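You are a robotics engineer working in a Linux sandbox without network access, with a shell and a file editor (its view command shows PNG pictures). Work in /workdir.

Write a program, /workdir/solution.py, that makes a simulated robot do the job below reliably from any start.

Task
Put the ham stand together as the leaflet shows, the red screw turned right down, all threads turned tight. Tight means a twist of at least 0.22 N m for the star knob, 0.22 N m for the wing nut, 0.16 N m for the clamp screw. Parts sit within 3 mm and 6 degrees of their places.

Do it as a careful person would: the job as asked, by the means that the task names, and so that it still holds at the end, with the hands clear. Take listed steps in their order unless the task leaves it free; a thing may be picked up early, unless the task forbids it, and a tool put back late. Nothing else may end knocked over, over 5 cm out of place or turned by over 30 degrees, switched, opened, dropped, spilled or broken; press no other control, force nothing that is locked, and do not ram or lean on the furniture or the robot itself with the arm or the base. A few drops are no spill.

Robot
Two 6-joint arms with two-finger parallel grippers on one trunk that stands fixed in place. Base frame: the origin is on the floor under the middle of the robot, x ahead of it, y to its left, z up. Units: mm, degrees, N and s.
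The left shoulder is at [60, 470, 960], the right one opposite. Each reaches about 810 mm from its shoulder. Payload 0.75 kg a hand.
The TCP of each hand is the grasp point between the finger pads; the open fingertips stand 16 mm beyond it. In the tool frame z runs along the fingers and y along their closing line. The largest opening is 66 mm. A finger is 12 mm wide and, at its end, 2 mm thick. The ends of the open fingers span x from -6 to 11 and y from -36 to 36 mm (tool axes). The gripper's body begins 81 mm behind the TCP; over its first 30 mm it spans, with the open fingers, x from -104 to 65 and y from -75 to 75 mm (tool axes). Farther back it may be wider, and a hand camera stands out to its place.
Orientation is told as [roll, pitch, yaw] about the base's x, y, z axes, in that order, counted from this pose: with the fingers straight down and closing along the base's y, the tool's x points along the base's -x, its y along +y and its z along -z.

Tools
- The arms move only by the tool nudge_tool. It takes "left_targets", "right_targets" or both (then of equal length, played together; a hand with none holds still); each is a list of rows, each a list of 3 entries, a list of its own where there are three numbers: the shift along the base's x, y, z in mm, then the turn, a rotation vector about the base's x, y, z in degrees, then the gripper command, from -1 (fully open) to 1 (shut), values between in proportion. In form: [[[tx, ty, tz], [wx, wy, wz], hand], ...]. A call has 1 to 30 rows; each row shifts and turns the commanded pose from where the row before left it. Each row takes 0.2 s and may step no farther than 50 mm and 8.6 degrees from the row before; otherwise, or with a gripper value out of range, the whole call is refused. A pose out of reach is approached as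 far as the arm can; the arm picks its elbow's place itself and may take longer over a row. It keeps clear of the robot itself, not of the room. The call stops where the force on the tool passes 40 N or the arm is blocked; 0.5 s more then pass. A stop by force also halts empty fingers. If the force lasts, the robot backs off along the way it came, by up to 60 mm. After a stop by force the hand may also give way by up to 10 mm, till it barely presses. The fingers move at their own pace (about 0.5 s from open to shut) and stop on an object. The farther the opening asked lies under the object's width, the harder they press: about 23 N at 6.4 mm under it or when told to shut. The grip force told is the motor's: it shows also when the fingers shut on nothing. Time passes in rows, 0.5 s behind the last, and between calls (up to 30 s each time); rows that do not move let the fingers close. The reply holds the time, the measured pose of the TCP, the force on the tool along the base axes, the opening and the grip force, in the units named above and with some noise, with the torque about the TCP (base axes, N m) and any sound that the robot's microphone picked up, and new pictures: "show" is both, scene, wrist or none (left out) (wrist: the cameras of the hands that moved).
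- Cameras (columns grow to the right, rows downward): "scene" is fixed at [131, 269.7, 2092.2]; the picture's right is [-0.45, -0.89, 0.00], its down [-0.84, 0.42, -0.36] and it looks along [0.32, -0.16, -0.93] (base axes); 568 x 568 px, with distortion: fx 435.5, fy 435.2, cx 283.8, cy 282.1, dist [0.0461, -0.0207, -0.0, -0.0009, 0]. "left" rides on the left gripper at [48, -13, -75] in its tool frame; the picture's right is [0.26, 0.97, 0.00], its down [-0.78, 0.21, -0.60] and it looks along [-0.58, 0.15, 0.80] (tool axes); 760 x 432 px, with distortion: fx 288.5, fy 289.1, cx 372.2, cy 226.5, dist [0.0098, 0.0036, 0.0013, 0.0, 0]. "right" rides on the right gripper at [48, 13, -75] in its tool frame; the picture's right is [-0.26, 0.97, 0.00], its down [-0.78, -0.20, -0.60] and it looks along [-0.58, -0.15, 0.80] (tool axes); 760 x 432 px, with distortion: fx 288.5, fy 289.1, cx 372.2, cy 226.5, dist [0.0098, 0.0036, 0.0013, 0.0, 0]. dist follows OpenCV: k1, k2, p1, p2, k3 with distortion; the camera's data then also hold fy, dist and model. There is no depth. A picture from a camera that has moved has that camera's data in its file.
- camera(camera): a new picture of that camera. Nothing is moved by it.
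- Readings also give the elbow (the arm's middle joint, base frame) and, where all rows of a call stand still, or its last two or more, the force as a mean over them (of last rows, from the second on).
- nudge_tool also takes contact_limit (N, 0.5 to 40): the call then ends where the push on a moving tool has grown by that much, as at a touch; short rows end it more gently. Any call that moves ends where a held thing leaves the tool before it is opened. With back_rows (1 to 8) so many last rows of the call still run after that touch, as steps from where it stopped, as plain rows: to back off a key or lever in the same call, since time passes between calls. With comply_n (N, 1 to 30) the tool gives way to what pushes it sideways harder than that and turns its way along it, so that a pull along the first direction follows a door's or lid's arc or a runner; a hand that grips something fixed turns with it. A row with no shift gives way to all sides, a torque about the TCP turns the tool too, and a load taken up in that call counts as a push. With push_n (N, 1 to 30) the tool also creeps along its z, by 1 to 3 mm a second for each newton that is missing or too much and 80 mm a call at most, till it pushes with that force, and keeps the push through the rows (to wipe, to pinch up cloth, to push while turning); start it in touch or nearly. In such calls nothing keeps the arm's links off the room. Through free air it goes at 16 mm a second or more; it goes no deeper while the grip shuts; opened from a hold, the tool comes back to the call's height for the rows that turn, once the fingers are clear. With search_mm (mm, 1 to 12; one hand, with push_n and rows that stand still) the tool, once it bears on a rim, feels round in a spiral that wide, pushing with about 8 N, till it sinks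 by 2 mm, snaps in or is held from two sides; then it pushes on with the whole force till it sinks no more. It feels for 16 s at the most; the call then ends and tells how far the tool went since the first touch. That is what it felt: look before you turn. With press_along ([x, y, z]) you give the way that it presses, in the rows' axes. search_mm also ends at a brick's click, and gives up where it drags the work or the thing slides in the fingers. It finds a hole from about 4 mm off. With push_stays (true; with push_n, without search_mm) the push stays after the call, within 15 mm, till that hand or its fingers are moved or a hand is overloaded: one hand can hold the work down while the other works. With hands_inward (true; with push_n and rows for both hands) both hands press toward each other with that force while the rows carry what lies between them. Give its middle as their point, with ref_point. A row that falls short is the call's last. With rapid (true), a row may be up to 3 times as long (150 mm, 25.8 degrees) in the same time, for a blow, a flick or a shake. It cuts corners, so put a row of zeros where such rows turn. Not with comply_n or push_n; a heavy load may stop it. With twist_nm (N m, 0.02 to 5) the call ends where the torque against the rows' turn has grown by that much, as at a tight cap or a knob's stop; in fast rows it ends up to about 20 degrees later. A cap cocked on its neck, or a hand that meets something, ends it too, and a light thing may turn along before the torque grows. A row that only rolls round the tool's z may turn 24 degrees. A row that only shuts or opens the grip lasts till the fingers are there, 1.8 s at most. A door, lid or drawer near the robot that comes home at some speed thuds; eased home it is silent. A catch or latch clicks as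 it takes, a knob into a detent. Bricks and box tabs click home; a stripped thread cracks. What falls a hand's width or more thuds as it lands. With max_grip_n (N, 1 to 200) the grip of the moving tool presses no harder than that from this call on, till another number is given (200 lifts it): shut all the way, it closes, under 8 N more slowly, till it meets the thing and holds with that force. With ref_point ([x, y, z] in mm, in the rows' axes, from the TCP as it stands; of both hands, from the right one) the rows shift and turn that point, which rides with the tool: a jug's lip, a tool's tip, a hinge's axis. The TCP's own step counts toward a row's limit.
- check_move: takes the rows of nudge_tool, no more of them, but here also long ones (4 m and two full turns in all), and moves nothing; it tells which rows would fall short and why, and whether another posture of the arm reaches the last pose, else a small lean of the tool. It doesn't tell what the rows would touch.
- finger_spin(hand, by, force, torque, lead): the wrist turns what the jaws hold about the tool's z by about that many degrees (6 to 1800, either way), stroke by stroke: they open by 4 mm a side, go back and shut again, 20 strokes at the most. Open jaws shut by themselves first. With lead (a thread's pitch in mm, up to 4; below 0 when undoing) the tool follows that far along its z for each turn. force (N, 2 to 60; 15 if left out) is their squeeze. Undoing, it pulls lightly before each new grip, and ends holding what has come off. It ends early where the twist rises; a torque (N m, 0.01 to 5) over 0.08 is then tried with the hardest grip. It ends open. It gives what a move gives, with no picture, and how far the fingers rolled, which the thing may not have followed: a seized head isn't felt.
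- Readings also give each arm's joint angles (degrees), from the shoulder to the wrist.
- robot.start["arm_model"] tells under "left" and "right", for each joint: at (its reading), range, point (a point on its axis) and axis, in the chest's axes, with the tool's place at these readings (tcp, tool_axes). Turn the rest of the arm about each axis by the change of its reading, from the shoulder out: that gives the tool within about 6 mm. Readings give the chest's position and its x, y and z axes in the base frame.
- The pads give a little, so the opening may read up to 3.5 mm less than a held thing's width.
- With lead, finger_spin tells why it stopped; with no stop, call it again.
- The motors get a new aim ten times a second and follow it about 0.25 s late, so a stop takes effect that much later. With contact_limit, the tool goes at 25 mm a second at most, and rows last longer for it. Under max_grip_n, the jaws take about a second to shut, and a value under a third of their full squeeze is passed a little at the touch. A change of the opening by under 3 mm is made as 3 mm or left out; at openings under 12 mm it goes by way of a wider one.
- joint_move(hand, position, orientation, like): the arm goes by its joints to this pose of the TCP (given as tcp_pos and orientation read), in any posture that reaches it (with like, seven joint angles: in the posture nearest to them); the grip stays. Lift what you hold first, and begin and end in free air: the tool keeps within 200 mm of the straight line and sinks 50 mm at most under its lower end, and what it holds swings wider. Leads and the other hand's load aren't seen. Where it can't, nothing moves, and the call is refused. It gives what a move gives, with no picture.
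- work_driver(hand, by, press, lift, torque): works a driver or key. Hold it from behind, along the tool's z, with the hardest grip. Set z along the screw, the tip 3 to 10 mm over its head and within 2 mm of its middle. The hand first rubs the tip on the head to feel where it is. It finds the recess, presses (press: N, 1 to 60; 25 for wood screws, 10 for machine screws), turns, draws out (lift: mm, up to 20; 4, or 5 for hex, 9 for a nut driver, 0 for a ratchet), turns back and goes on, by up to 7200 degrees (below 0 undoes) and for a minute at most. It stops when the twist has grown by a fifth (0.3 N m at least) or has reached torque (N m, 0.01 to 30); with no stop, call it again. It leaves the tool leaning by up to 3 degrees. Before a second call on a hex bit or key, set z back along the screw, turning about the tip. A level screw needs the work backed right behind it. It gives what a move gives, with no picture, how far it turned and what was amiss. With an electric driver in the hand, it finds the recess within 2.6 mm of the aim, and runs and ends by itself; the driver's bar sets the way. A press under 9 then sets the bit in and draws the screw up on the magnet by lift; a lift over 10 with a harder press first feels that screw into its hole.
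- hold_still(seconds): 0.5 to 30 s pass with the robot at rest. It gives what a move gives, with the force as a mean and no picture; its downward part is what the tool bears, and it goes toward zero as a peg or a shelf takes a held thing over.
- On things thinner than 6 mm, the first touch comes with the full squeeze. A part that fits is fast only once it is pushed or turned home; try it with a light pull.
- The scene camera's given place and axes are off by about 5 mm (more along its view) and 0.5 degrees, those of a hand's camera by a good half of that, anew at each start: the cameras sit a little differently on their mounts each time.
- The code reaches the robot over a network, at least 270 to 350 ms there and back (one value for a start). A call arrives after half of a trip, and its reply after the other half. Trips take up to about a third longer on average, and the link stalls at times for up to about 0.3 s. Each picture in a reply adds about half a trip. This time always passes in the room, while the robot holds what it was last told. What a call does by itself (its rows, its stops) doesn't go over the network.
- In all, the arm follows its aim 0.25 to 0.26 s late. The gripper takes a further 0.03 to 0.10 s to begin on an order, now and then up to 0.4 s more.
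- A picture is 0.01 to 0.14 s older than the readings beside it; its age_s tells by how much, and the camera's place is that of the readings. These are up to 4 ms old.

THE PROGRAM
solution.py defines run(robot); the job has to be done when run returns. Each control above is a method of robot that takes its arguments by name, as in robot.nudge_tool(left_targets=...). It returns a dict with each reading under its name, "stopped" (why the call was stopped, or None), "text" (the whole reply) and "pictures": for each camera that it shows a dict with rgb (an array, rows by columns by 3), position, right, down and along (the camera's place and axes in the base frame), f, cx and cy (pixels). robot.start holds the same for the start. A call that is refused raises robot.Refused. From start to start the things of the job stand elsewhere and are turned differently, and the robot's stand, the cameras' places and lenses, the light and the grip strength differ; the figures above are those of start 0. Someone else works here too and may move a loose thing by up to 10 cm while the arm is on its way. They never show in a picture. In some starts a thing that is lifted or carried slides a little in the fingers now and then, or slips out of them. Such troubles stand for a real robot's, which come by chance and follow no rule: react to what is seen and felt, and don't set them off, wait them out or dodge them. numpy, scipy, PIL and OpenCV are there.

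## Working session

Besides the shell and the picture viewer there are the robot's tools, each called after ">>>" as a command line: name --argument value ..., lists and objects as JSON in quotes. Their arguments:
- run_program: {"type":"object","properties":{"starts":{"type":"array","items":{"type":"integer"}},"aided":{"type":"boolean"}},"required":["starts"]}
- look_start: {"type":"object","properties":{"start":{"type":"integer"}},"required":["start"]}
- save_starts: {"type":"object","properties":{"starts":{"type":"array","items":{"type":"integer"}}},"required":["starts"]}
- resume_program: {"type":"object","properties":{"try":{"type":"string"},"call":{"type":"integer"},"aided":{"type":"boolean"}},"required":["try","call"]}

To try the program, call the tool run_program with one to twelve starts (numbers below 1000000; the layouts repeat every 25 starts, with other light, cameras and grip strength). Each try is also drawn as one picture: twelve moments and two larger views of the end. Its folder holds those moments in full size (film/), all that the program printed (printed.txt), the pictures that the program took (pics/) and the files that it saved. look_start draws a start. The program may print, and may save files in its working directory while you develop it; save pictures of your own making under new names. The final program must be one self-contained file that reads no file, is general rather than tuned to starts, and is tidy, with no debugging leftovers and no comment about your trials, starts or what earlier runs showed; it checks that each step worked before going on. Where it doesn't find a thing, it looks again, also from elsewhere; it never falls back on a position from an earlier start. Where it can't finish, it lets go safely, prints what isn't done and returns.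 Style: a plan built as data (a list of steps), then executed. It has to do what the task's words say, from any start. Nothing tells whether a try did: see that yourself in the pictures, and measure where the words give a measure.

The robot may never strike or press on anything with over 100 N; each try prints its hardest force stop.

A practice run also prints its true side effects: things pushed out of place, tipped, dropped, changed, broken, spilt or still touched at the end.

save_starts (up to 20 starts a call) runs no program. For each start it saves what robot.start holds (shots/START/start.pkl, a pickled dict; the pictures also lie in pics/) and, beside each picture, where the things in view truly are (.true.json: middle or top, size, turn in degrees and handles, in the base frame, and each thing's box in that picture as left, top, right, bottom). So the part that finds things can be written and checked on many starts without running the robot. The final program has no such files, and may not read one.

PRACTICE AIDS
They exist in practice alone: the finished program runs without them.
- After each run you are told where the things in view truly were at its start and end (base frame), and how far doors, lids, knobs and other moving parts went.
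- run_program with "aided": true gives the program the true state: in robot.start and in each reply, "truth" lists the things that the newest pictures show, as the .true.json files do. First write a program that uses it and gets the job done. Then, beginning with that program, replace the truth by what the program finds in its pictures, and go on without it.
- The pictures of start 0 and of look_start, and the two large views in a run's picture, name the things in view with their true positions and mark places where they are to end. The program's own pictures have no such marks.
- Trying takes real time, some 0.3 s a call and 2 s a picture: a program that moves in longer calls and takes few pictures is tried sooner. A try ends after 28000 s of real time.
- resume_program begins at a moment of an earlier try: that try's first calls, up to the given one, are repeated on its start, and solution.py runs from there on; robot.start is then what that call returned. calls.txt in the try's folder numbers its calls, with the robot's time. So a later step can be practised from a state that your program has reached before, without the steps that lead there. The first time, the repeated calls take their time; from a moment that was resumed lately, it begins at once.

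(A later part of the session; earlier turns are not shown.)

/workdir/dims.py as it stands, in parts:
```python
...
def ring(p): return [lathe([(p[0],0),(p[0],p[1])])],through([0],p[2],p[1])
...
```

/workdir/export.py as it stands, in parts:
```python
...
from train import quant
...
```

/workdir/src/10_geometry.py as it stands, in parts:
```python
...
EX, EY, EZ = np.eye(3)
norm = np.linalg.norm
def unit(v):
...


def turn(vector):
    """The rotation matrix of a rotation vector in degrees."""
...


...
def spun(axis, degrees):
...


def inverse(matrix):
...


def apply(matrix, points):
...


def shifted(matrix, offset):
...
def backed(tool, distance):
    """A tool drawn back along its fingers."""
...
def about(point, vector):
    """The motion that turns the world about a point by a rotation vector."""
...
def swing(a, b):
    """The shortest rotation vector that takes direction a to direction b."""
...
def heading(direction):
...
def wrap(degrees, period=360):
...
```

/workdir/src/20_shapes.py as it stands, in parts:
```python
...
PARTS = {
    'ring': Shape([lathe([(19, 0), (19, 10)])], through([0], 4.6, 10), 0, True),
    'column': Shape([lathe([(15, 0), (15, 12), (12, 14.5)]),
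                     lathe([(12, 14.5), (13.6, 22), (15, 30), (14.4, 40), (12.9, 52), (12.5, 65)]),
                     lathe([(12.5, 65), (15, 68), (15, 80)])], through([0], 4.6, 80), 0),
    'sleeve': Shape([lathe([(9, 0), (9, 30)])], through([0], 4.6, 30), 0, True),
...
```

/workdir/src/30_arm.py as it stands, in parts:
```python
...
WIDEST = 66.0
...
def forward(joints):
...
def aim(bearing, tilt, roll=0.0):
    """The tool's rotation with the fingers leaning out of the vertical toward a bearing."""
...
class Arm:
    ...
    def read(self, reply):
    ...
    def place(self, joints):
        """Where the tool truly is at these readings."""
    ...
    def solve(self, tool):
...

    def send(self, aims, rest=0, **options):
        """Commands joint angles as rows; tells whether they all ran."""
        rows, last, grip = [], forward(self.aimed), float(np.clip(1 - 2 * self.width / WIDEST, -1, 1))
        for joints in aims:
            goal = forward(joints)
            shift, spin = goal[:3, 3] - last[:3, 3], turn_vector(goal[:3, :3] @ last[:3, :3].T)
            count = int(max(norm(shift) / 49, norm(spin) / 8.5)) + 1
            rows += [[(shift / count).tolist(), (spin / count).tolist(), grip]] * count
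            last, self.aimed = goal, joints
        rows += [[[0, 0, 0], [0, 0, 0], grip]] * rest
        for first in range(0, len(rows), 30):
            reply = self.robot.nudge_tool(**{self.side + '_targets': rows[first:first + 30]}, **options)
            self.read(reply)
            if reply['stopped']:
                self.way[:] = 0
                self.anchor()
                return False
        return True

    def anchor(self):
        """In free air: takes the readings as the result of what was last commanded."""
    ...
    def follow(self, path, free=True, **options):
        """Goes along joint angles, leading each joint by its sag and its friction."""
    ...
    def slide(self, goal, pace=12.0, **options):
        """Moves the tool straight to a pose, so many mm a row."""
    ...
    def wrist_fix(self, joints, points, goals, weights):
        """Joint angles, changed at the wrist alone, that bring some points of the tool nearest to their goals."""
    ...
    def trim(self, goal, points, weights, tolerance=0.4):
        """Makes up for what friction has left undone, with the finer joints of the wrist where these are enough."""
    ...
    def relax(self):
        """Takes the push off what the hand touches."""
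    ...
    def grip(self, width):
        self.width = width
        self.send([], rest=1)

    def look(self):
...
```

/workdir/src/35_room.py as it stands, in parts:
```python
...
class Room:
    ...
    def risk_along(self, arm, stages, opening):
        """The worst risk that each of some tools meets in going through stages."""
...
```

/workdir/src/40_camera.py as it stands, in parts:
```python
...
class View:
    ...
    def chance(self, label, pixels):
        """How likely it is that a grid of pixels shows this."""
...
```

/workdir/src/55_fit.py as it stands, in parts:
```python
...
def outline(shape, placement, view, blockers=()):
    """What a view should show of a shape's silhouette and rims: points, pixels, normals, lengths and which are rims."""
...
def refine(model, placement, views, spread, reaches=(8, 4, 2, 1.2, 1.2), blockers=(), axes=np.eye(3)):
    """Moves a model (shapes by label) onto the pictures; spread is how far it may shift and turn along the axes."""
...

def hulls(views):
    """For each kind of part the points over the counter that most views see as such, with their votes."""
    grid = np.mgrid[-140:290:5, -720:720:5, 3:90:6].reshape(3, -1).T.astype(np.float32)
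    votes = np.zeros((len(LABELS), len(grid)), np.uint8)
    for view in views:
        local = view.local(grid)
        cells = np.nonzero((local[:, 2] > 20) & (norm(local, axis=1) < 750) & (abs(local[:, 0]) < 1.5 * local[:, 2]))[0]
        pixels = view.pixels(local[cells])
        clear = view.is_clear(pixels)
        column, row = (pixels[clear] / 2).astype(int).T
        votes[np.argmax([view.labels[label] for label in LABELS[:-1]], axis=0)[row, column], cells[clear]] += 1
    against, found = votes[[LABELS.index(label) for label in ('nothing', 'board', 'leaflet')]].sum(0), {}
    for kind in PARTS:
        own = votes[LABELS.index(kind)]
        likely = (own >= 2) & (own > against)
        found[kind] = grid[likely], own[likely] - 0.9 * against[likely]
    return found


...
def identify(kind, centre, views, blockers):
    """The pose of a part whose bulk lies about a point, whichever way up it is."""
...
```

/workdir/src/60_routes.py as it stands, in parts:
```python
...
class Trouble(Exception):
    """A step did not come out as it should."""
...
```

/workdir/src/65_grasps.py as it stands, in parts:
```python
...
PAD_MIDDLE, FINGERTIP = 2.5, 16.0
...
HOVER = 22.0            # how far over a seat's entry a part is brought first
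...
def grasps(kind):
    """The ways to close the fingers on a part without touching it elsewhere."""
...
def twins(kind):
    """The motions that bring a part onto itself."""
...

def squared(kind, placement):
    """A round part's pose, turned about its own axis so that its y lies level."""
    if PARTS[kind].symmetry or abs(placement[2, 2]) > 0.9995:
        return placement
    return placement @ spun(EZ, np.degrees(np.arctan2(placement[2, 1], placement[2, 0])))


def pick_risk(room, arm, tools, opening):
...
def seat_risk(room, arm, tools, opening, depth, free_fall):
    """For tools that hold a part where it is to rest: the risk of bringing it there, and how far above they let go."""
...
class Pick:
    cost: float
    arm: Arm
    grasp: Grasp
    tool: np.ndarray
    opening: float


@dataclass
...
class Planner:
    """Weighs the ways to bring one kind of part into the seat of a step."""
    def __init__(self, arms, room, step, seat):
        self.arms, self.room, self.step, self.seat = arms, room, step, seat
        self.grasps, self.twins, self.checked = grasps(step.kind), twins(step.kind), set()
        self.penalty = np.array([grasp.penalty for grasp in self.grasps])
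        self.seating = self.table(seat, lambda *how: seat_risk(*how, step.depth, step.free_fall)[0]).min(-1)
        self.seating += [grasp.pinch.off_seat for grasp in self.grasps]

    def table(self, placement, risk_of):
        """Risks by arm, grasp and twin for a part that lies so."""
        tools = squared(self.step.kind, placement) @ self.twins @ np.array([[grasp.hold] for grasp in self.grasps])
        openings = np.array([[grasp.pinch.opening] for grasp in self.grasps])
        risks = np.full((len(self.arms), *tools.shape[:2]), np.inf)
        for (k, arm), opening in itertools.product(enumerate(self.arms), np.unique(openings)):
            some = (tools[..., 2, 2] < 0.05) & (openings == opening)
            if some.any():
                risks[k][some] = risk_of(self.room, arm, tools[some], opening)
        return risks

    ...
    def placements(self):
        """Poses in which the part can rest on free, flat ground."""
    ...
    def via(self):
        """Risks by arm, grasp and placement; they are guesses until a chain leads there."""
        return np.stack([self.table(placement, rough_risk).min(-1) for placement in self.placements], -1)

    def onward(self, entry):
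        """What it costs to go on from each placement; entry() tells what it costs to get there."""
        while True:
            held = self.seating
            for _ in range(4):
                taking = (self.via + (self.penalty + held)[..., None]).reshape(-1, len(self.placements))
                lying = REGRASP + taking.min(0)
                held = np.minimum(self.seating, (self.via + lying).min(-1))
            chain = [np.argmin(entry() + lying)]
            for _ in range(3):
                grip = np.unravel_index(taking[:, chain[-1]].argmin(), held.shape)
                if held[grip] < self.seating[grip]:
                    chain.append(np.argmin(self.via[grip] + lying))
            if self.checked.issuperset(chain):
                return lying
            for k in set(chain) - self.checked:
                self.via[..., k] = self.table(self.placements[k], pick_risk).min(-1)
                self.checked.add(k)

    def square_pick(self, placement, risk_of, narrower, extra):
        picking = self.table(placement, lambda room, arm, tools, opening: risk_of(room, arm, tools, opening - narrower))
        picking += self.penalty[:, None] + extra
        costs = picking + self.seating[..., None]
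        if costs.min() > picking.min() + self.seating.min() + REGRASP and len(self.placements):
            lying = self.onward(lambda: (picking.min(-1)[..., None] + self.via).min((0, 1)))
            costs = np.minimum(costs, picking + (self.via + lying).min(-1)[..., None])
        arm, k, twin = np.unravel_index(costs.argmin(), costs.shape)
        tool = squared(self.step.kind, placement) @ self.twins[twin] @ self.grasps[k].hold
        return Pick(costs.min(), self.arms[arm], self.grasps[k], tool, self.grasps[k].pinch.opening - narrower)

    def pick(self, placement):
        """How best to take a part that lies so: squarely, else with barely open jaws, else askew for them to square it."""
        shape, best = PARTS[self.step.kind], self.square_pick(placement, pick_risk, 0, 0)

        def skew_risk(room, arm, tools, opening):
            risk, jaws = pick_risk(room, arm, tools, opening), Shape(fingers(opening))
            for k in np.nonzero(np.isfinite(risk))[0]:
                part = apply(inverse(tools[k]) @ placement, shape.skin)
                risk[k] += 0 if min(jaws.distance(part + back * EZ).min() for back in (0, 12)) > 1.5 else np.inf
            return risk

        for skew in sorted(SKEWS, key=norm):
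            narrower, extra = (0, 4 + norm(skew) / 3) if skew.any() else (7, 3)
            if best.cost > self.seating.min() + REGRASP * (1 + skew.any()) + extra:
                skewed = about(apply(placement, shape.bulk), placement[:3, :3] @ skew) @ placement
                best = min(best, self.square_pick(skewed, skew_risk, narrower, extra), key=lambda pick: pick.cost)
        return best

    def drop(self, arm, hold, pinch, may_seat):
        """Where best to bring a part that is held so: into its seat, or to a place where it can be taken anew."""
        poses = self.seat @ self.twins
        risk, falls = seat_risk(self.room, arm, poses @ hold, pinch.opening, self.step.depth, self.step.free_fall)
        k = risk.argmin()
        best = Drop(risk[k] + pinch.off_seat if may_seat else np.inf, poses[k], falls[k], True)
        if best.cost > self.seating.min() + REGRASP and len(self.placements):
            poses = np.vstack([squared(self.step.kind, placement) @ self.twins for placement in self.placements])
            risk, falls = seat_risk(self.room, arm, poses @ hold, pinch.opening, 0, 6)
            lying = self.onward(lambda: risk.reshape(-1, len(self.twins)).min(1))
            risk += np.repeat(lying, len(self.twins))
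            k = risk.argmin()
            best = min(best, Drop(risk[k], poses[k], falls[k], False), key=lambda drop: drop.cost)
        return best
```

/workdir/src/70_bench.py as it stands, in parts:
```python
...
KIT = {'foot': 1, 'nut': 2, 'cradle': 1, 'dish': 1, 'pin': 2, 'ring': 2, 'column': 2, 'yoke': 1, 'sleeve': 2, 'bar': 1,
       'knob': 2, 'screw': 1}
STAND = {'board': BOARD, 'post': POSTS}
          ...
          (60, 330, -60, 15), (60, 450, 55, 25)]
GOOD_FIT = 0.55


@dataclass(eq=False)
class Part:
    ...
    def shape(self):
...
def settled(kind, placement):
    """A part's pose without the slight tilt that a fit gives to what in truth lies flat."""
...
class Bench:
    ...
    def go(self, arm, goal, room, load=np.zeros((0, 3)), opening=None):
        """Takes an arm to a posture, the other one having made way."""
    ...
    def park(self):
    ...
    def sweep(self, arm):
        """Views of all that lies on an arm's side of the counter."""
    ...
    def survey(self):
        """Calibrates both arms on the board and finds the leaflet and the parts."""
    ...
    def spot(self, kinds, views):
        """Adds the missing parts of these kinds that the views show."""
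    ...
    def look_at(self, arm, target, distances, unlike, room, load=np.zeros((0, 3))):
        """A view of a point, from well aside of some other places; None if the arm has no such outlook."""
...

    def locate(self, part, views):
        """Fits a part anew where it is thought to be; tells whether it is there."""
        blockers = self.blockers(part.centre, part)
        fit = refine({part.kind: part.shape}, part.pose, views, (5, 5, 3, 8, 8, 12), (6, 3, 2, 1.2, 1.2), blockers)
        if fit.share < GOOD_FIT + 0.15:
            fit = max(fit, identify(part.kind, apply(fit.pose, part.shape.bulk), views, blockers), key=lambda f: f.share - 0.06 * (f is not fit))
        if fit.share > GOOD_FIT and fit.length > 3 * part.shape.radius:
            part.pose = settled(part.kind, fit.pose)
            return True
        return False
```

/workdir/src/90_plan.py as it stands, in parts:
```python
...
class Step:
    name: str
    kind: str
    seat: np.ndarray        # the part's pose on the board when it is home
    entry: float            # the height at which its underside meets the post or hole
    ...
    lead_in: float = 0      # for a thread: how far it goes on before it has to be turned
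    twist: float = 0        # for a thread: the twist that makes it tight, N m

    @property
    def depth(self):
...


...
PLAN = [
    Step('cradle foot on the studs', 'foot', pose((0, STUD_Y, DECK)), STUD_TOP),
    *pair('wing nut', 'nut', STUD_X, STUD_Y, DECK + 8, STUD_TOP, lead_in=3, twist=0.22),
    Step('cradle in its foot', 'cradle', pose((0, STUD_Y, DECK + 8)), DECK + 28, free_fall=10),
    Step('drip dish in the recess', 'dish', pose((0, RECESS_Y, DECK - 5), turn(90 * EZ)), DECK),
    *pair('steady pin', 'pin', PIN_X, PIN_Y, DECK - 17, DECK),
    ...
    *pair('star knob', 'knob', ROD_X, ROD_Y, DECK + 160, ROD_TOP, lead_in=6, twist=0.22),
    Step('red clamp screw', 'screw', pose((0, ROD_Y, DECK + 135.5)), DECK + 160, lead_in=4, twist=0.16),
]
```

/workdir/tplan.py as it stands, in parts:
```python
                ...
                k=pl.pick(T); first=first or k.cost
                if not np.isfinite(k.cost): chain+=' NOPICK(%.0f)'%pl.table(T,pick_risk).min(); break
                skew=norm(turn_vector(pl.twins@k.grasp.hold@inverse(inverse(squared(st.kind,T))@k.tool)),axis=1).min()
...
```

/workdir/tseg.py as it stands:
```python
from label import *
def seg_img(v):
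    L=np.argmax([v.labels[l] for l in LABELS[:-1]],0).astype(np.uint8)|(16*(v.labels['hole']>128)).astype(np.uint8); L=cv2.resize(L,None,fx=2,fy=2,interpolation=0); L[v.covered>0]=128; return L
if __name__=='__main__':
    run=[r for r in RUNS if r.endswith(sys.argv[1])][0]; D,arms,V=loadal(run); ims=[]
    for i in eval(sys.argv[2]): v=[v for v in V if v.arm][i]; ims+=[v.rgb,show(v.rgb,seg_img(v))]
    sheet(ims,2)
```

View /workdir/view/a.png

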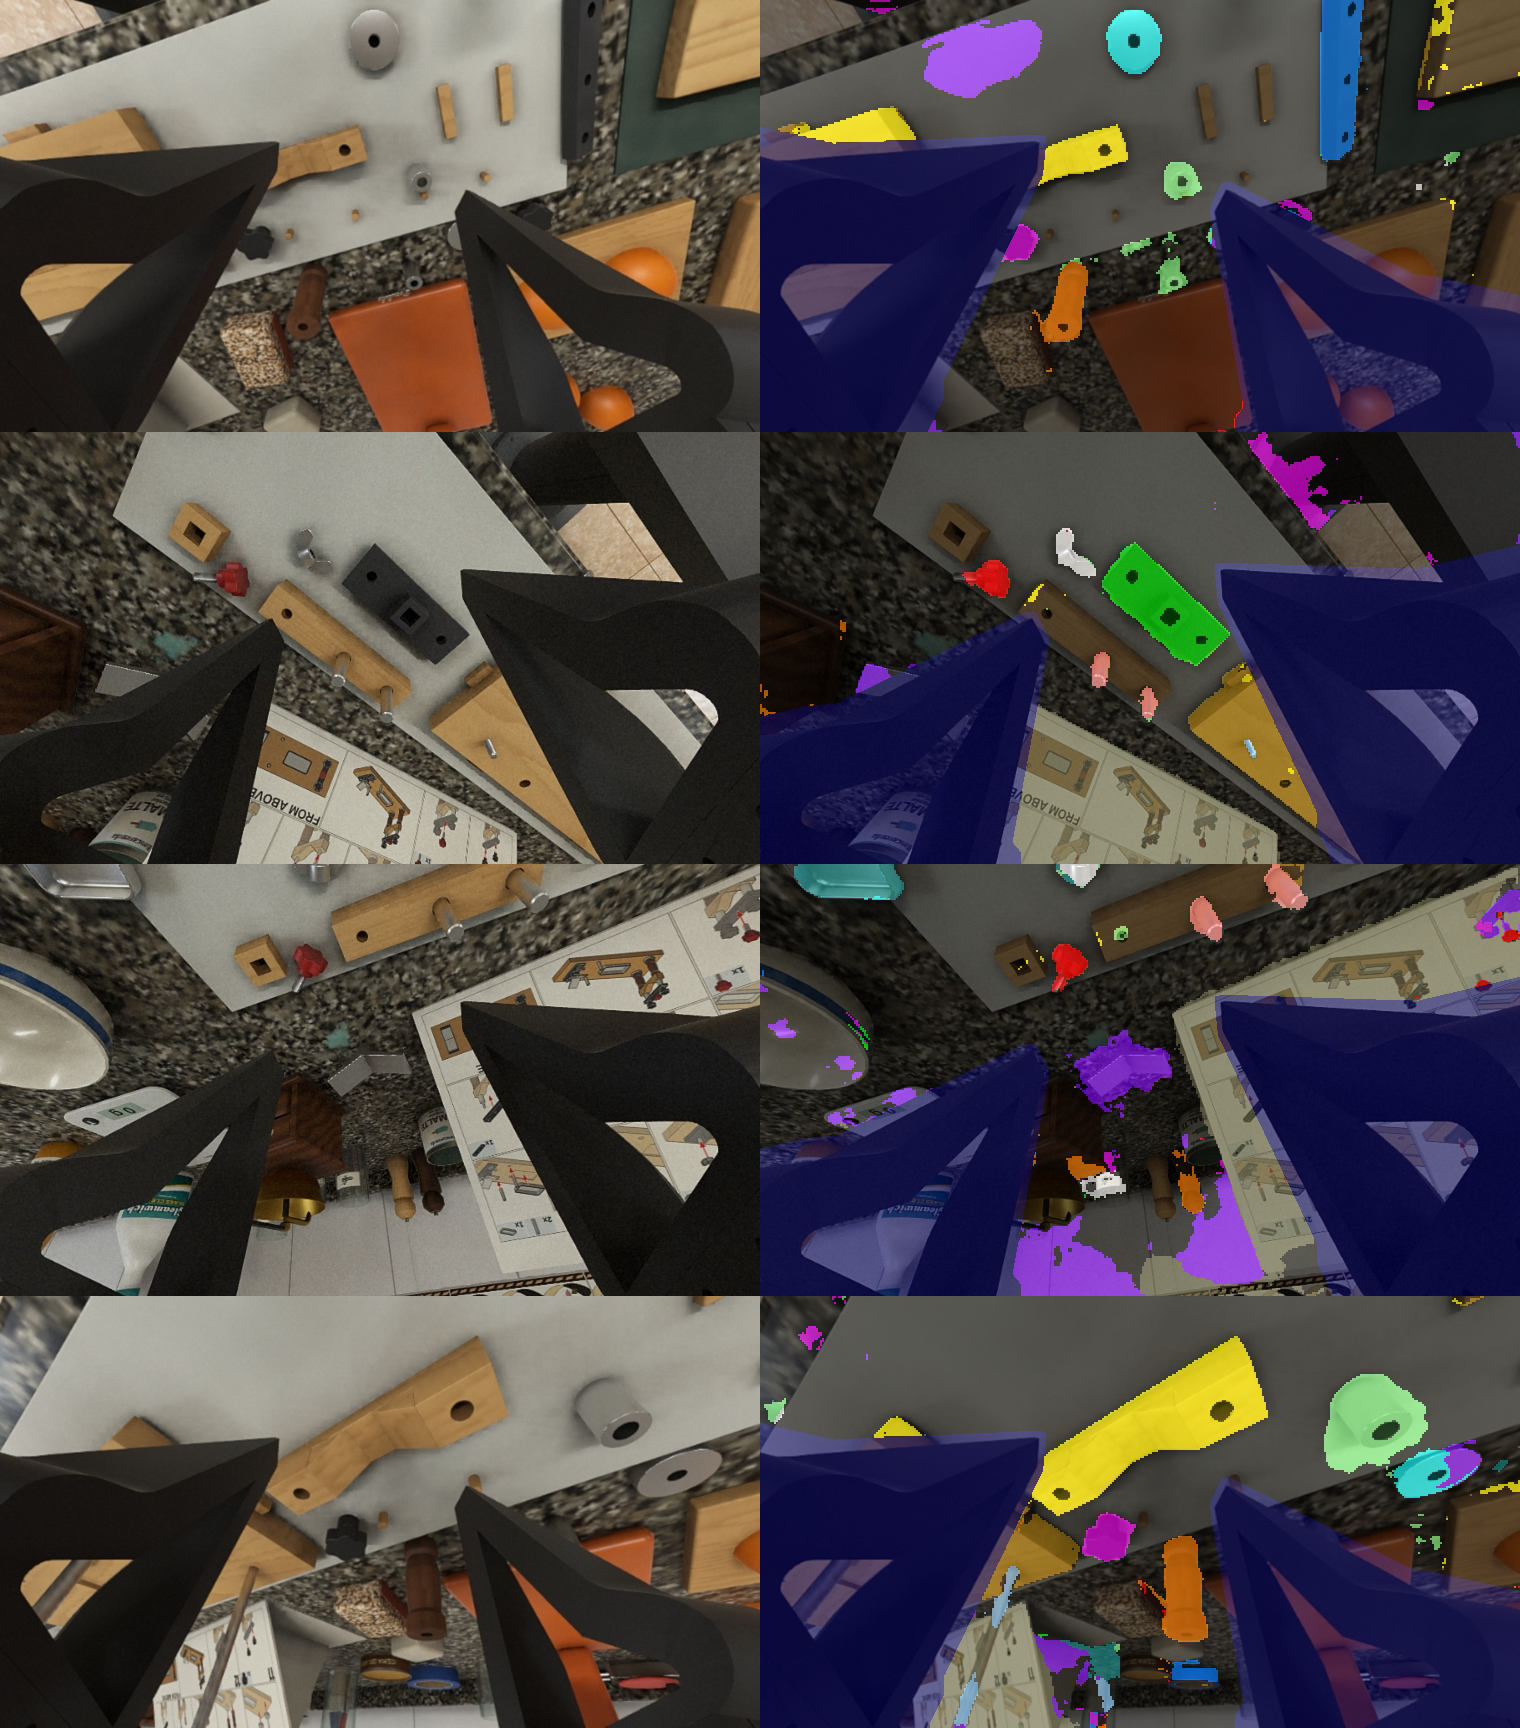

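```bash
cd /workdir; python - <<'E'
def sub(f,a,b):
    s=open(f).read(); assert a in s,(f,a); open(f,'w').write(s.replace(a,b))
f='src/65_grasps.py'
sub(f,'''def squared(''','''def nearest_twin(kind, placement, like):
    """Of the poses that fill the same space, the one that is turned least from another."""
    poses = placement @ twins(kind)
    best = poses[np.sum(poses[:, :3, :3] * like[:3, :3], axis=(1, 2)).argmax()]
    return best if PARTS[kind].symmetry else best @ spun(EZ, heading(like[:3, 0] @ best[:3, :3]))


def displacement(kind, first, second):
    """How far any point of a part moves from one pose to another."""
    return norm(apply(first, PARTS[kind].corners) - apply(nearest_twin(kind, second, first), PARTS[kind].corners), axis=1).max()


def squared(''')
sub(f,'''    tool: np.ndarray
    opening: float
''','''    tool: np.ndarray
    opening: float
    pose: np.ndarray        # the part's, as the twin that the grasp is meant for
''')
sub(f,'''        tool = squared(self.step.kind, placement) @ self.twins[twin] @ self.grasps[k].hold
        return Pick(costs.min(), self.arms[arm], self.grasps[k], tool, self.grasps[k].pinch.opening - narrower)
''','''        grasp, taken = self.grasps[k], squared(self.step.kind, placement) @ self.twins[twin]
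        return Pick(costs.min(), self.arms[arm], grasp, taken @ grasp.hold, grasp.pinch.opening - narrower, taken)
''')
sub(f,'''                best = min(best, self.square_pick(skewed, skew_risk, narrower, extra), key=lambda pick: pick.cost)
''','''                other = self.square_pick(skewed, skew_risk, narrower, extra)
                if other.cost < best.cost:
                    best, other.pose = other, placement @ inverse(skewed) @ other.pose
''')
sub(f,'''        self.seating = self.table(seat, lambda *how: seat_risk(*how, step.depth, step.free_fall)[0]).min(-1)
''','''        self.turns = np.array([spun(EZ, yaw) for yaw in range(0, 360, 15)]) if step.twist else self.twins
        self.seating = self.table(seat, lambda *how: seat_risk(*how, step.depth, step.free_fall)[0], self.turns).min(-1)
''')
sub(f,'''    def table(self, placement, risk_of):
        """Risks by arm, grasp and twin for a part that lies so."""
        tools = squared(self.step.kind, placement) @ self.twins @''','''    def table(self, placement, risk_of, turns):
        """Risks by arm, grasp and turn of a part that lies so."""
        tools = squared(self.step.kind, placement) @ turns @''')
sub(f,"self.table(placement, rough_risk)","self.table(placement, rough_risk, self.twins)")
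sub(f,"self.table(self.placements[k], pick_risk)","self.table(self.placements[k], pick_risk, self.twins)")
sub(f,"risk_of(room, arm, tools, opening - narrower))","risk_of(room, arm, tools, opening - narrower),\n                             self.twins)")
sub(f,"poses = self.seat @ self.twins","poses = self.seat @ self.turns")
sub('tplan.py',"pl.table(T,pick_risk)","pl.table(T,pick_risk,pl.twins)")
f='src/70_bench.py'
s=open(f).read(); i=s.index('    def locate(')
s=s[:i]+'''    def locate(self, part, views):
        """Fits a part anew about where it is thought to be; tells whether the newest view shows it there."""
        blockers, model = self.blockers(part.centre, part), {part.kind: part.shape}
        fit = refine(model, part.pose, views, (5, 5, 3, 8, 8, 12), (6, 3, 2, 1.2, 1.2), blockers)
        if fit.share < GOOD_FIT + 0.15 and not part.seated:
            other = identify(part.kind, apply(fit.pose, part.shape.bulk), views, blockers)
            fit = other if other.share > fit.share + 0.06 else fit
        if fit.share < GOOD_FIT or fit.length < 2 * part.shape.radius or presence(model, fit.pose, views[-1], blockers) < 0.5:
            return False
        part.pose = settled(part.kind, nearest_twin(part.kind, fit.pose, part.pose))
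        return True

    def looks_at(self, arm, target, distances, count, unlike=()):
        room, views = self.room(), []
        for _ in range(count):
            view = self.look_at(arm, target, distances, [*unlike, *(view.pose[:3, 3] for view in views)], room)
            views += [view] if view else []
        return views

    def search(self, kind, near=None):
        """Looks for missing parts of a kind: first round a place, then all over the counter."""
        def complete():
            return sum(part.kind == kind for part in self.parts) == KIT[kind]

        side = near[1] if near is not None else USUAL_SIDE[kind]
        arms = sorted(self.arms, key=lambda arm: abs(arm.base[1, 3] - side))
        if near is not None:
            self.spot([kind], self.looks_at(arms[0], near * (1, 1, 0) + 15 * EZ, (260, 320), 4))
        for arm in arms:
            if not complete():
                self.spot([kind], self.sweep(arm))
'''
s=s.replace("GOOD_FIT = 0.55\n","GOOD_FIT = 0.5\nUSUAL_SIDE = {kind: -400 if kind in ('foot', 'nut', 'cradle', 'dish', 'pin', 'screw') else 400 for kind in KIT}\n")
open(f,'w').write(s)
sub('src/55_fit.py','''def hulls(''','''def presence(model, placement, view, blockers):
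    """How much of what a view should show of a thing has its label; 1 if it should show next to nothing."""
    (label, shape), = model.items()
    _, pixels, normals, length, is_rim = outline(shape, placement, view, blockers)
    if length[~is_rim].sum() < 20:
        return 1.0
    return np.average(view.chance(label, (pixels - 2 * normals)[None, ~is_rim])[0], weights=length[~is_rim])


def hulls(''')
f='src/90_plan.py'
sub(f,"    twist: float = 0        # for a thread: the twist that makes it tight, N m\n","    twist: float = 0        # for a thread: the twist that makes it tight, N m\n    host: str = None        # the part that has its hole, if that is not in the board\n")
sub(f,"DECK + 28, free_fall=10)","DECK + 28, free_fall=10, host='foot')")
sub(f,"lead_in=4, twist=0.16)","lead_in=4, twist=0.16, host='bar')")
E
cat > src/80_job.py <<'E'


# ---------------------------------------------------------------------------------------------
# The skills: taking a part, putting it down, building it in and turning it tight.
# ---------------------------------------------------------------------------------------------
PADS = np.array([(PAD_MIDDLE, side * 12, FINGERTIP - 7) for side in (-1, 1)])
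LEVEL = np.diag([1, 1, 0.12])       # weights under which the height hardly counts
NOSES = {'foot': [(-44, 0, 0), (44, 0, 0)], 'yoke': [(-48, 0, 0), (48, 0, 0)], 'bar': [(-48, 0, 0), (48, 0, 0)],
         'dish': [(-40, 0, 0), (40, 0, 0)]}     # the points that go in first; for all others the middle of the underside
SPIRAL = np.array([0.17 * a * np.array([np.cos(a), np.sin(a), 0]) for a in 3.3 * np.sqrt(np.arange(1, 37))])
PITCH = 1.25
TURNING = {'nut': (12.5, 48), 'knob': (21.5, 45), 'screw': (38, 41)}    # the height of the grip and the jaws' opening


class Lost(Trouble):
    """A part is not where it was thought to be."""


@dataclass
class Held:
    part: Part
    arm: Arm
    pinch: Pinch
    hold: np.ndarray        # the tool in the part's frame

    @property
    def pose(self):
        return self.arm.tool @ inverse(self.hold)

    @property
    def load(self):
        return apply(inverse(self.hold), self.part.shape.skin)

    @property
    def is_square(self):
        """Whether the pads lie flat on what they pinch."""
        lines = twins(self.part.kind)[:, :3, :3] @ unit(np.array(self.pinch.line, float))
        return abs(lines @ self.hold[:3, 1]).max() > np.cos(np.radians(20 if self.part.shape.symmetry == 6 else 10))


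def longest_run(free):
    """The last index and the length of the longest stretch of true values in a ring."""
    best, length = (0, 0), 0
    for k, value in enumerate(np.tile(free, 2)):
        length = min(length + 1, len(free)) if value else 0
        best = max(best, (length, -k))
    return -best[1], best[0]


class Job(Bench):
    held = None

    def carry_out(self, step):
        """Brings a part into its seat, by way of other places if its first hold does not serve."""
        views, part = self.study_seat(step), None
        for _ in range(12):
            try:
                part = part or self.next_part(step)
                planner = Planner(self.arms, self.room(part), step, self.seat(step))
                self.take(part, planner)
                if self.deliver(planner, views):
                    return part
            except Lost:
                self.held = None
                self.parts.remove(part)
                self.search(part.kind, part.centre)
                part = None
        raise Trouble('too many tries')

    def host(self, step):
        return next((part for part in self.parts if part.seated and part.kind == step.host), None)

    def seat(self, step):
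        if not step.host:
            return self.board @ step.seat
        home = next(other.seat for other in PLAN if other.kind == step.host)
        return nearest_twin(step.host, self.host(step).pose, home) @ inverse(home) @ step.seat

    def study_seat(self, step):
        """Two close views of the post or hole that a part goes to."""
        target = apply(self.seat(step), step.depth * EZ)
        arm = min(self.arms, key=lambda arm: norm(arm.base[:3, 3] - target))
        views = self.looks_at(arm, target, (110, 140, 180), 2)
        self.fit_seat(step, views)
        return views

    def fit_seat(self, step, views):
        blockers = self.blockers(self.seat(step)[:3, 3])
        self.board = refine(STAND, self.board, views, (2, 2, 0.3, 0.05, 0.05, 0.5), (4, 2, 1.2, 1.2), blockers).pose
        if host := self.host(step):
            host.pose = refine({host.kind: host.shape}, host.pose, views, (1, 1, 0.3, 0.2, 0.2, 1), (2, 1.2, 1.2),
                               self.blockers(host.centre, host)).pose

    def next_part(self, step):
        def loose():
            return [part for part in self.parts if part.kind == step.kind and not part.seated]

        if not loose():
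            self.search(step.kind)
        if not loose():
            raise Trouble('the part is nowhere to be seen')
        if len(loose()) == 1:
            return loose()[0]
        return min(loose(), key=lambda part: Planner(self.arms, self.room(part), step, self.seat(step)).pick(part.pose).cost)

    def approach(self, part, planner):
        """Brings an open hand before a part and looks until the pick is sure."""
        views = []
        for _ in range(6):
            pick, planned = planner.pick(part.pose), part.pose
            if pick.cost == np.inf:
                raise Trouble('there is no way to take hold of the part')
            arm, before = pick.arm, backed(pick.tool, 40)
            views = [view for view in views if view.arm is arm]
            aside = [] if views else self.looks_at(arm, part.centre, (120, 160, 210), 1, [(before @ arm.mount)[:3, 3]])
            if aside and not self.locate(part, aside):
                raise Lost()
            views += aside
            if displacement(part.kind, planned, part.pose) < 7:
                self.go(arm, arm.solve(before), self.room(), opening=pick.opening)
                views.append(arm.look())
                if not self.locate(part, views):
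                    raise Lost()
                motion = part.pose @ inverse(planned)
                pick.tool, pick.pose = motion @ pick.tool, motion @ pick.pose
                if displacement(part.kind, planned, part.pose) < 7 and pick_risk(planner.room, arm, pick.tool[None], pick.opening) < np.inf:
                    return pick
        raise Lost()

    def take(self, part, planner):
        pick = self.approach(part, planner)
        arm, pinch = pick.arm, pick.grasp.pinch
        for tool, pace in ((backed(pick.tool, 16), 12), (pick.tool, 6)):
            arm.slide(tool, pace)
            arm.trim(tool, PADS, tool[:3, :3] * (1, 1, 0.35), 0.5)
        arm.grip(0)
        as_it_lay = inverse(pick.pose) @ arm.tool
        line = unit(np.array(pinch.line, float))
        squaring = about(pinch.point, swing(as_it_lay[:3, 1], line * np.sign(line @ as_it_lay[:3, 1])))
        holds = [shifted(hold, hold[:3, 1] * (hold[:3, 1] @ (pinch.point - hold[:3, 3]))) for hold in (squaring @ as_it_lay, as_it_lay)]
        self.held = Held(part, arm, pinch, holds[0])
        arm.slide(shifted(arm.tool, 30 * EZ), 8)
        self.check_hold(holds[1:])

    def check_hold(self, others=()):
        """Fits the part between the fingers; returns the view."""
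        held = self.held
        arm, part = held.arm, held.part
        view, tool, model = arm.look(), arm.tool, {part.kind: part.shape}
        part.pose = held.pose

        def fitted(hold, spread, reaches):
            return refine(model, tool @ inverse(hold), [view], spread, reaches, axes=tool[:3, :3])

        fits = [fitted(hold, (0.7, 0.3, 0.7, 0.7, 1.5, 0.7), (2, 1.2, 0.8)) for hold in (held.hold, *others)]
        fit = fits[0] if fits[0].share > max(other.share for other in fits) - 0.05 else fits[-1]
        if fit.share < GOOD_FIT + 0.15 or displacement(part.kind, fit.pose, part.pose) > 1.5:
            pivots = [about(held.pinch.point, degrees * held.hold[:3, 1]) for degrees in (0, -12, 12, -30, 30)]
            slid = max((fitted(pivot @ held.hold, (5, 1, 5, 4, 15, 4), (8, 5, 3, 2, 1.2, 0.8)) for pivot in pivots), key=lambda f: f.share)
            fit = slid if slid.share > fit.share + 0.04 else fit
        if arm.opening < min(held.pinch.width - 3, 2) or presence(model, fit.pose, view, ()) < 0.4:
            arm.grip(held.pinch.opening)
            raise Lost()
        part.pose, held.hold = fit.pose, inverse(fit.pose) @ tool
        return view

    def deliver(self, planner, views):
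        """Takes the held part to its seat or to a place for a new hold; tells whether it is now seated."""
        held, step, failures = self.held, planner.step, 0
        arm = held.arm
        for _ in range(8):
            drop, planned = planner.drop(arm, held.hold, held.pinch, held.is_square and failures < 3), held.hold
            if drop.cost == np.inf:
                raise Trouble('there is no place to bring the part to')
            hover = shifted(drop.pose, (step.depth * drop.is_seat + HOVER) * EZ) @ held.hold
            self.go(arm, arm.solve(hover), planner.room, held.load)
            view = self.check_hold()
            if displacement(step.kind, inverse(planned), inverse(held.hold)) > 4:
                continue
            if not drop.is_seat:
                self.put_down(drop)
                return False
            self.fit_seat(step, views + [view])
            drop.pose = self.seat(step) @ inverse(planner.seat) @ drop.pose
            if self.enter(step, drop.pose):
                self.bring_home(step, drop, planner.room)
                return True
            failures += 1
            arm.slide(hover)
        raise Trouble('the part keeps shifting in the fingers')

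    def let_go(self):
        arm, self.held = self.held.arm, self.held
        arm.relax()
        self.held.part.pose = self.held.pose
        arm.grip(self.held.pinch.opening)
        self.held = None
        arm.anchor()
        arm.slide(backed(arm.tool, 35), 8)

    def put_down(self, drop):
        held = self.held
        tool = shifted(drop.pose, drop.fall * EZ) @ held.hold
        held.arm.slide(shifted(tool, 5 * EZ), 8)
        held.arm.slide(shifted(tool, -2 * EZ * (drop.fall == 0)), 3, free=False)
        self.let_go()
        held.part.pose = drop.pose

    def enter(self, step, seat):
        """Feels the held part onto its post or into its hole; tells whether it went in."""
        held, arm = self.held, self.held.arm
        noses = apply(inverse(held.hold), NOSES.get(step.kind, [(0, 0, 0)]))
        entry = shifted(seat, step.depth * EZ)
        over, needed = shifted(entry, 3.5 * EZ) @ held.hold, min(3.5, 0.6 * (step.lead_in or step.depth))

        def sunk():
            return entry[2, 3] - apply(arm.tool, noses)[:, 2].max()

        arm.slide(over, 6)
        arm.trim(over, noses, LEVEL, 0.3)
        pressed = arm.solve(shifted(arm.tool, -(7 - sunk()) * EZ))
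        arm.follow(np.linspace(arm.joints, pressed, 7)[1:], free=False)
        touch, goals = arm.joints, apply(entry @ held.hold, noses)
        for offsets in np.split(np.vstack([np.zeros((4, 3)), SPIRAL]), 10):
            if sunk() > needed:
                return True
            arm.follow([pressed + arm.wrist_fix(touch, noses, goals + offset, LEVEL) - touch for offset in offsets], free=False)
        return sunk() > needed

    def bring_home(self, step, drop, room):
        """Lowers the part that has just gone in, and lets go of it."""
        held, arm = self.held, self.held.arm
        if step.twist:
            self.start_thread(room)
        else:
            down = held.pose[2, 3] - drop.pose[2, 3] - (drop.fall or -3)
            arm.slide(shifted(arm.tool, -down * EZ), 7, free=False)
        self.let_go()
        if not step.twist:
            held.part.pose = drop.pose
        held.part.seated = True
        self.locate(held.part, [arm.look()])

    def start_thread(self, room):
        """Gives a threaded part its first turn, in the hold that it came in."""
        held, arm = self.held, self.held.arm
        tools = np.array([about(held.pose[:3, 3], -degrees * EZ) @ arm.tool for degrees in range(0, 121, 6)])
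        free = np.cumprod(room.risk(arm, tools, held.pinch.opening) + room.risk(arm, backed(tools, 35), held.pinch.opening) < 16)
        if free.sum() > 1:
            arm.follow(arm.solve(shifted(tools[free > 0], -2.5 * EZ)), free=False)

    def turning_hold(self, part, step):
        """The arm, the hold about the thread's axis and the range of bearings that give the longest strokes."""
        room, (height, opening), options = self.room(part), TURNING[part.kind], []
        bearings, ends = np.arange(0, 360, 5), (self.seat(step)[2, 3], part.pose[2, 3])
        for arm, tilt in itertools.product(self.arms, range(-60, 61, 6)):
            hold = pose(height * EZ, aim(0, tilt)) @ pose((-PAD_MIDDLE, 0, 8.5 - FINGERTIP))
            stages = [np.array([pose((*part.pose[:2, 3], z), turn(b * EZ)) @ hold for b in bearings]) for z in ends]
            risk = room.risk_along(arm, stages + [backed(stages[1], 25)], opening)
            roll = arm.solve(stages[0])[:, 3:]
            risk[abs(roll - np.roll(roll, 1, 0)).max(1) > 15] = np.inf
            for limit in (3, 5, 8):
                last, length = longest_run(risk < limit)
                span, spare = 5 * min(length - 1, 36), 5 * max(length - 37, 0) / 2
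                options.append((min(span, 100 + span / 5) - 5 * limit - abs(tilt) / 6, arm, hold, 5 * last - spare, span))
        _, arm, hold, start, span = max(options, key=lambda option: option[0])
        if span < 30:
            raise Trouble('there is no room to turn it')
        return arm, hold, start, span

    def tighten(self, part, step):
        """Turns a threaded part down, stroke by stroke, until its twist stops the hand."""
        arm, hold, first, span = self.turning_hold(part, step)
        opening, seat = TURNING[part.kind][1], self.seat(step)
        height, yaw, stops = part.pose[2, 3] - seat[2, 3], heading(part.pose[:3, 0]), 0

        def arc(start, stop, sink=0.0):
            count = int(abs(stop - start) / 7.5) + 2
            return arm.solve(np.array([pose(seat[:3, 3] + (height - drop) * EZ, turn(bearing * EZ)) @ hold for bearing, drop in
                                       zip(np.linspace(start, stop, count), np.linspace(0, sink, count))]))

        def best_start():
            starts = first - np.arange(0, span)
            across = abs(wrap(starts - yaw, 180))
            fitting = starts[(across < 22) | (across > 86)] if part.kind == 'nut' else starts
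            return fitting[0] if len(fitting) else first

        start = best_start()
        self.go(arm, arm.solve(backed(arm.place(arc(start, start)[0]), 25)), self.room(), opening=opening)
        arm.slide(arm.place(arc(start, start)[0]), 8)
        for stroke in range(int(height / PITCH * 360 / span * 2) + 20):
            if part.kind == 'nut' or stroke % 6 == 0 or stops:
                part.pose = pose(seat[:3, 3] + height * EZ, turn(yaw * EZ))
                self.watch_thread(part, arm.look())
                height, yaw = part.pose[2, 3] - seat[2, 3], heading(part.pose[:3, 0])
                if abs(best_start() - start) > 4:
                    arm.follow(arc(start, start := best_start())[1:])
            if stops >= 2:
                break
            arm.trim(arm.place(arc(start, start)[0]), PADS, LEVEL, 1.0)
            sink, arm.width = min(max(height, 0), PITCH * (start - first + span) / 360), 0
            stopped = not arm.follow(arc(start, first - span, sink)[1:], free=False, wait=True, twist_nm=step.twist + 0.1)
            end = start + wrap(heading((arm.tool @ inverse(hold))[:3, 0]) - start + 90) - 90
            yaw, height = yaw + end - start, max(height - PITCH * (start - end) / 360, 0)
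            stops = stops + 1 if stopped and height < 1.5 else 0
            arm.width = opening
            arm.follow(arc(end, start := best_start())[1:], wait=True)
        arm.slide(backed(arm.tool, 25), 8)
        if stops < 2:
            raise Trouble('it does not get tight')

    def watch_thread(self, part, view):
        """Fits how far a threaded part has turned and sunk."""
        model, blockers, period = {part.kind: part.shape}, self.blockers(part.centre, part), 360 / part.shape.symmetry
        fits = [refine(model, part.pose @ spun(EZ, yaw), [view], (0.3, 0.3, 2, 0.3, 0.3, 15), (4, 2, 1.2, 0.8), blockers)
                for yaw in np.arange(0, period, 30)]
        fit = max(fits, key=lambda fit: fit.share + 0.03 * (fit is fits[0]))
        if fit.share > GOOD_FIT - 0.15:
            part.pose = fit.pose
E
cat > src/95_run.py <<'E'


def run(robot):
    job, left = Job(robot), list(PLAN)
    try:
        job.survey()
        while left:
            part = job.carry_out(left[0])
            if left[0].twist:
                job.tighten(part, left[0])
            left.pop(0)
        job.park()
    except Trouble as trouble:
        print('Stopped:', trouble)
        print('Not done:', ', '.join(step.name for step in left))
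E
python - <<'E'
def sub(f,a,b):
    s=open(f).read(); assert a in s,(f,a); open(f,'w').write(s.replace(a,b))
f='/workdir/src/30_arm.py'
sub(f,'''    def send(self, aims, rest=0, **options):
        """Commands joint angles as rows; tells whether they all ran."""
        rows, last, grip = [], forward(self.aimed), float(np.clip(1 - 2 * self.width / WIDEST, -1, 1))
''','''    def send(self, aims, wait=False, **options):
        """Commands joint angles as rows, after waiting for the fingers if told so; tells whether they all ran."""
        last, grip = forward(self.aimed), float(np.clip(1 - 2 * self.width / WIDEST, -1, 1))
        rows = [[[0, 0, 0], [0, 0, 0], grip]] * wait
''')
sub(f,"        rows += [[[0, 0, 0], [0, 0, 0], grip]] * rest\n","")
sub(f,"self.send([], rest=1)","self.send([], wait=True)")
E
sleep 560; cat train1.log
```

```text
params 107217
2000 [1.1855 0.0708] [0.4678 0.0297] 379
4000 [0.8613 0.0467] [0.4155 0.0238] 731
6000 [0.7773 0.0425] [0.3448 0.024 ] 1067
8000 [0.7374 0.0378] [0.3352 0.024 ] 1442
10000 [0.7132 0.0379] [0.3248 0.0207] 1977
12000 [0.7008 0.0374] [0.3466 0.0209] 2523
14000 [0.6665 0.0354] [0.3218 0.0205] 2985
16000 [0.6279 0.0343] [0.293  0.0178] 3300
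18000 [0.6078 0.0338] [0.3073 0.0243] 3600
```

```bash
cd /workdir; while pgrep -f "train.py net1" >/dev/null; do sleep 10; done; cat train1.log
```

```text
Still running in the background as job /tmp/bash_jobs.1000/1fcb74197e4e (pid 5342).
```

```bash
sleep 575
```

```text
(no output)
```

```bash
sleep 575; cat /workdir/train1.log
```

```text
params 107217
2000 [1.1855 0.0708] [0.4678 0.0297] 379
4000 [0.8613 0.0467] [0.4155 0.0238] 731
6000 [0.7773 0.0425] [0.3448 0.024 ] 1067
8000 [0.7374 0.0378] [0.3352 0.024 ] 1442
10000 [0.7132 0.0379] [0.3248 0.0207] 1977
12000 [0.7008 0.0374] [0.3466 0.0209] 2523
14000 [0.6665 0.0354] [0.3218 0.0205] 2985
16000 [0.6279 0.0343] [0.293  0.0178] 3300
18000 [0.6078 0.0338] [0.3073 0.0243] 3600
20000 [0.5853 0.032 ] [0.2761 0.0206] 3871
22000 [0.5577 0.0304] [0.2608 0.017 ] 4170
24000 [0.5281 0.0285] [0.2461 0.0123] 4466
26000 [0.5076 0.0276] [0.2292 0.0131] 4767
28000 [0.4841 0.0271] [0.2284 0.0124] 5067
30000 [0.4562 0.0259] [0.21   0.0134] 5387
32000 [0.432  0.0251] [0.1882 0.0139] 5707
```

```bash
cd /workdir; tail -2 train1.log; export OPENBLAS_NUM_THREADS=1; python export.py net1.pkl 0.1; rm -f view/*.png; python tseg.py 27 '[4,17,33]' & python tper.py 27,40,30; wait
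```

```text
34000 [0.4018 0.0233] [0.1803 0.0104] 6021
36000 [0.3783 0.0224] [0.1649 0.0095] 6314
108417 96140
011_start27 net 2.4s [0. 3.] [0.08 0.12 0.04] 0.04 0.83 [ 0. -9.] [ 0.01 -0.26  0.15] -0.03 0.77 leaf [ 0. -1.] 0.0s
   yoke 0.5/0/0.97, bar 0.6/5/0.79, foot 0.8/2/0.85, dish 1.0/6/0.71, cradle 1.3/1/0.51, column 0.7/0/0.85, column 0.2/0/0.86, pin 1.6/2/0.73, pin 27.3/10/0.72[  70. -271.   19.], screw 1.5/6/0.71, knob 1.0/3/0.87, nut 0.2/8/0.43, nut 8.4/34/0.40[  16. -405.    8.], ring 0.9/0/0.72, ring 1.5/6/0.78, sleeve 0.2/0/0.75, sleeve 0.6/0/0.61 MISSING ['knob'] 15s
011_start30 net 2.1s [0. 6.] [-0.04  0.19 -0.05] 0.01 0.79 [ 0. -9.] [-0.31 -0.83  0.23] 0.04 0.73 leaf [1. 0.] 0.0s
   yoke 0.3/0/0.94, bar 0.3/1/0.87, foot 19.3/180/0.82[  -2. -310.    8.], dish 2.2/0/0.64, cradle 0.9/1/0.64, column 0.3/0/0.93, column 0.3/0/0.90, pin 0.5/0/0.59, pin 13.9/3/0.72[  72. -270.   31.], screw 0.5/2/0.60, knob 0.8/0/0.94, knob 1.1/1/0.69, nut 0.9/3/0.52, ring 0.9/7/0.75, ring 0.9/4/0.46, sleeve 1.9/0/0.63 MISSING ['nut', 'sleeve'] 17s
012_start40 net 2.1s [0. 3.] [-0.07  0.14  0.48] -0.04 0.82 [ 0. -9.] [-0.11 -0.4   0.4 ] -0.02 0.74 leaf [ 1. -1.] 0.0s
   yoke 0.8/1/0.88, bar 0.2/3/0.74, foot 0.6/1/0.83, dish 5.9/177/0.50[ -76. -507.   22.], cradle 2.4/3/0.60, column 0.2/0/0.81, column 0.1/0/0.93, pin 1.0/2/0.66, pin 0.8/3/0.62, screw 0.5/2/0.77, ring 0.6/0/0.70, ring 0.9/1/0.63, sleeve 0.6/0/0.60, sleeve 15.1/18/0.62[  1. 584.   6.] MISSING ['nut', 'knob'] 14s
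```

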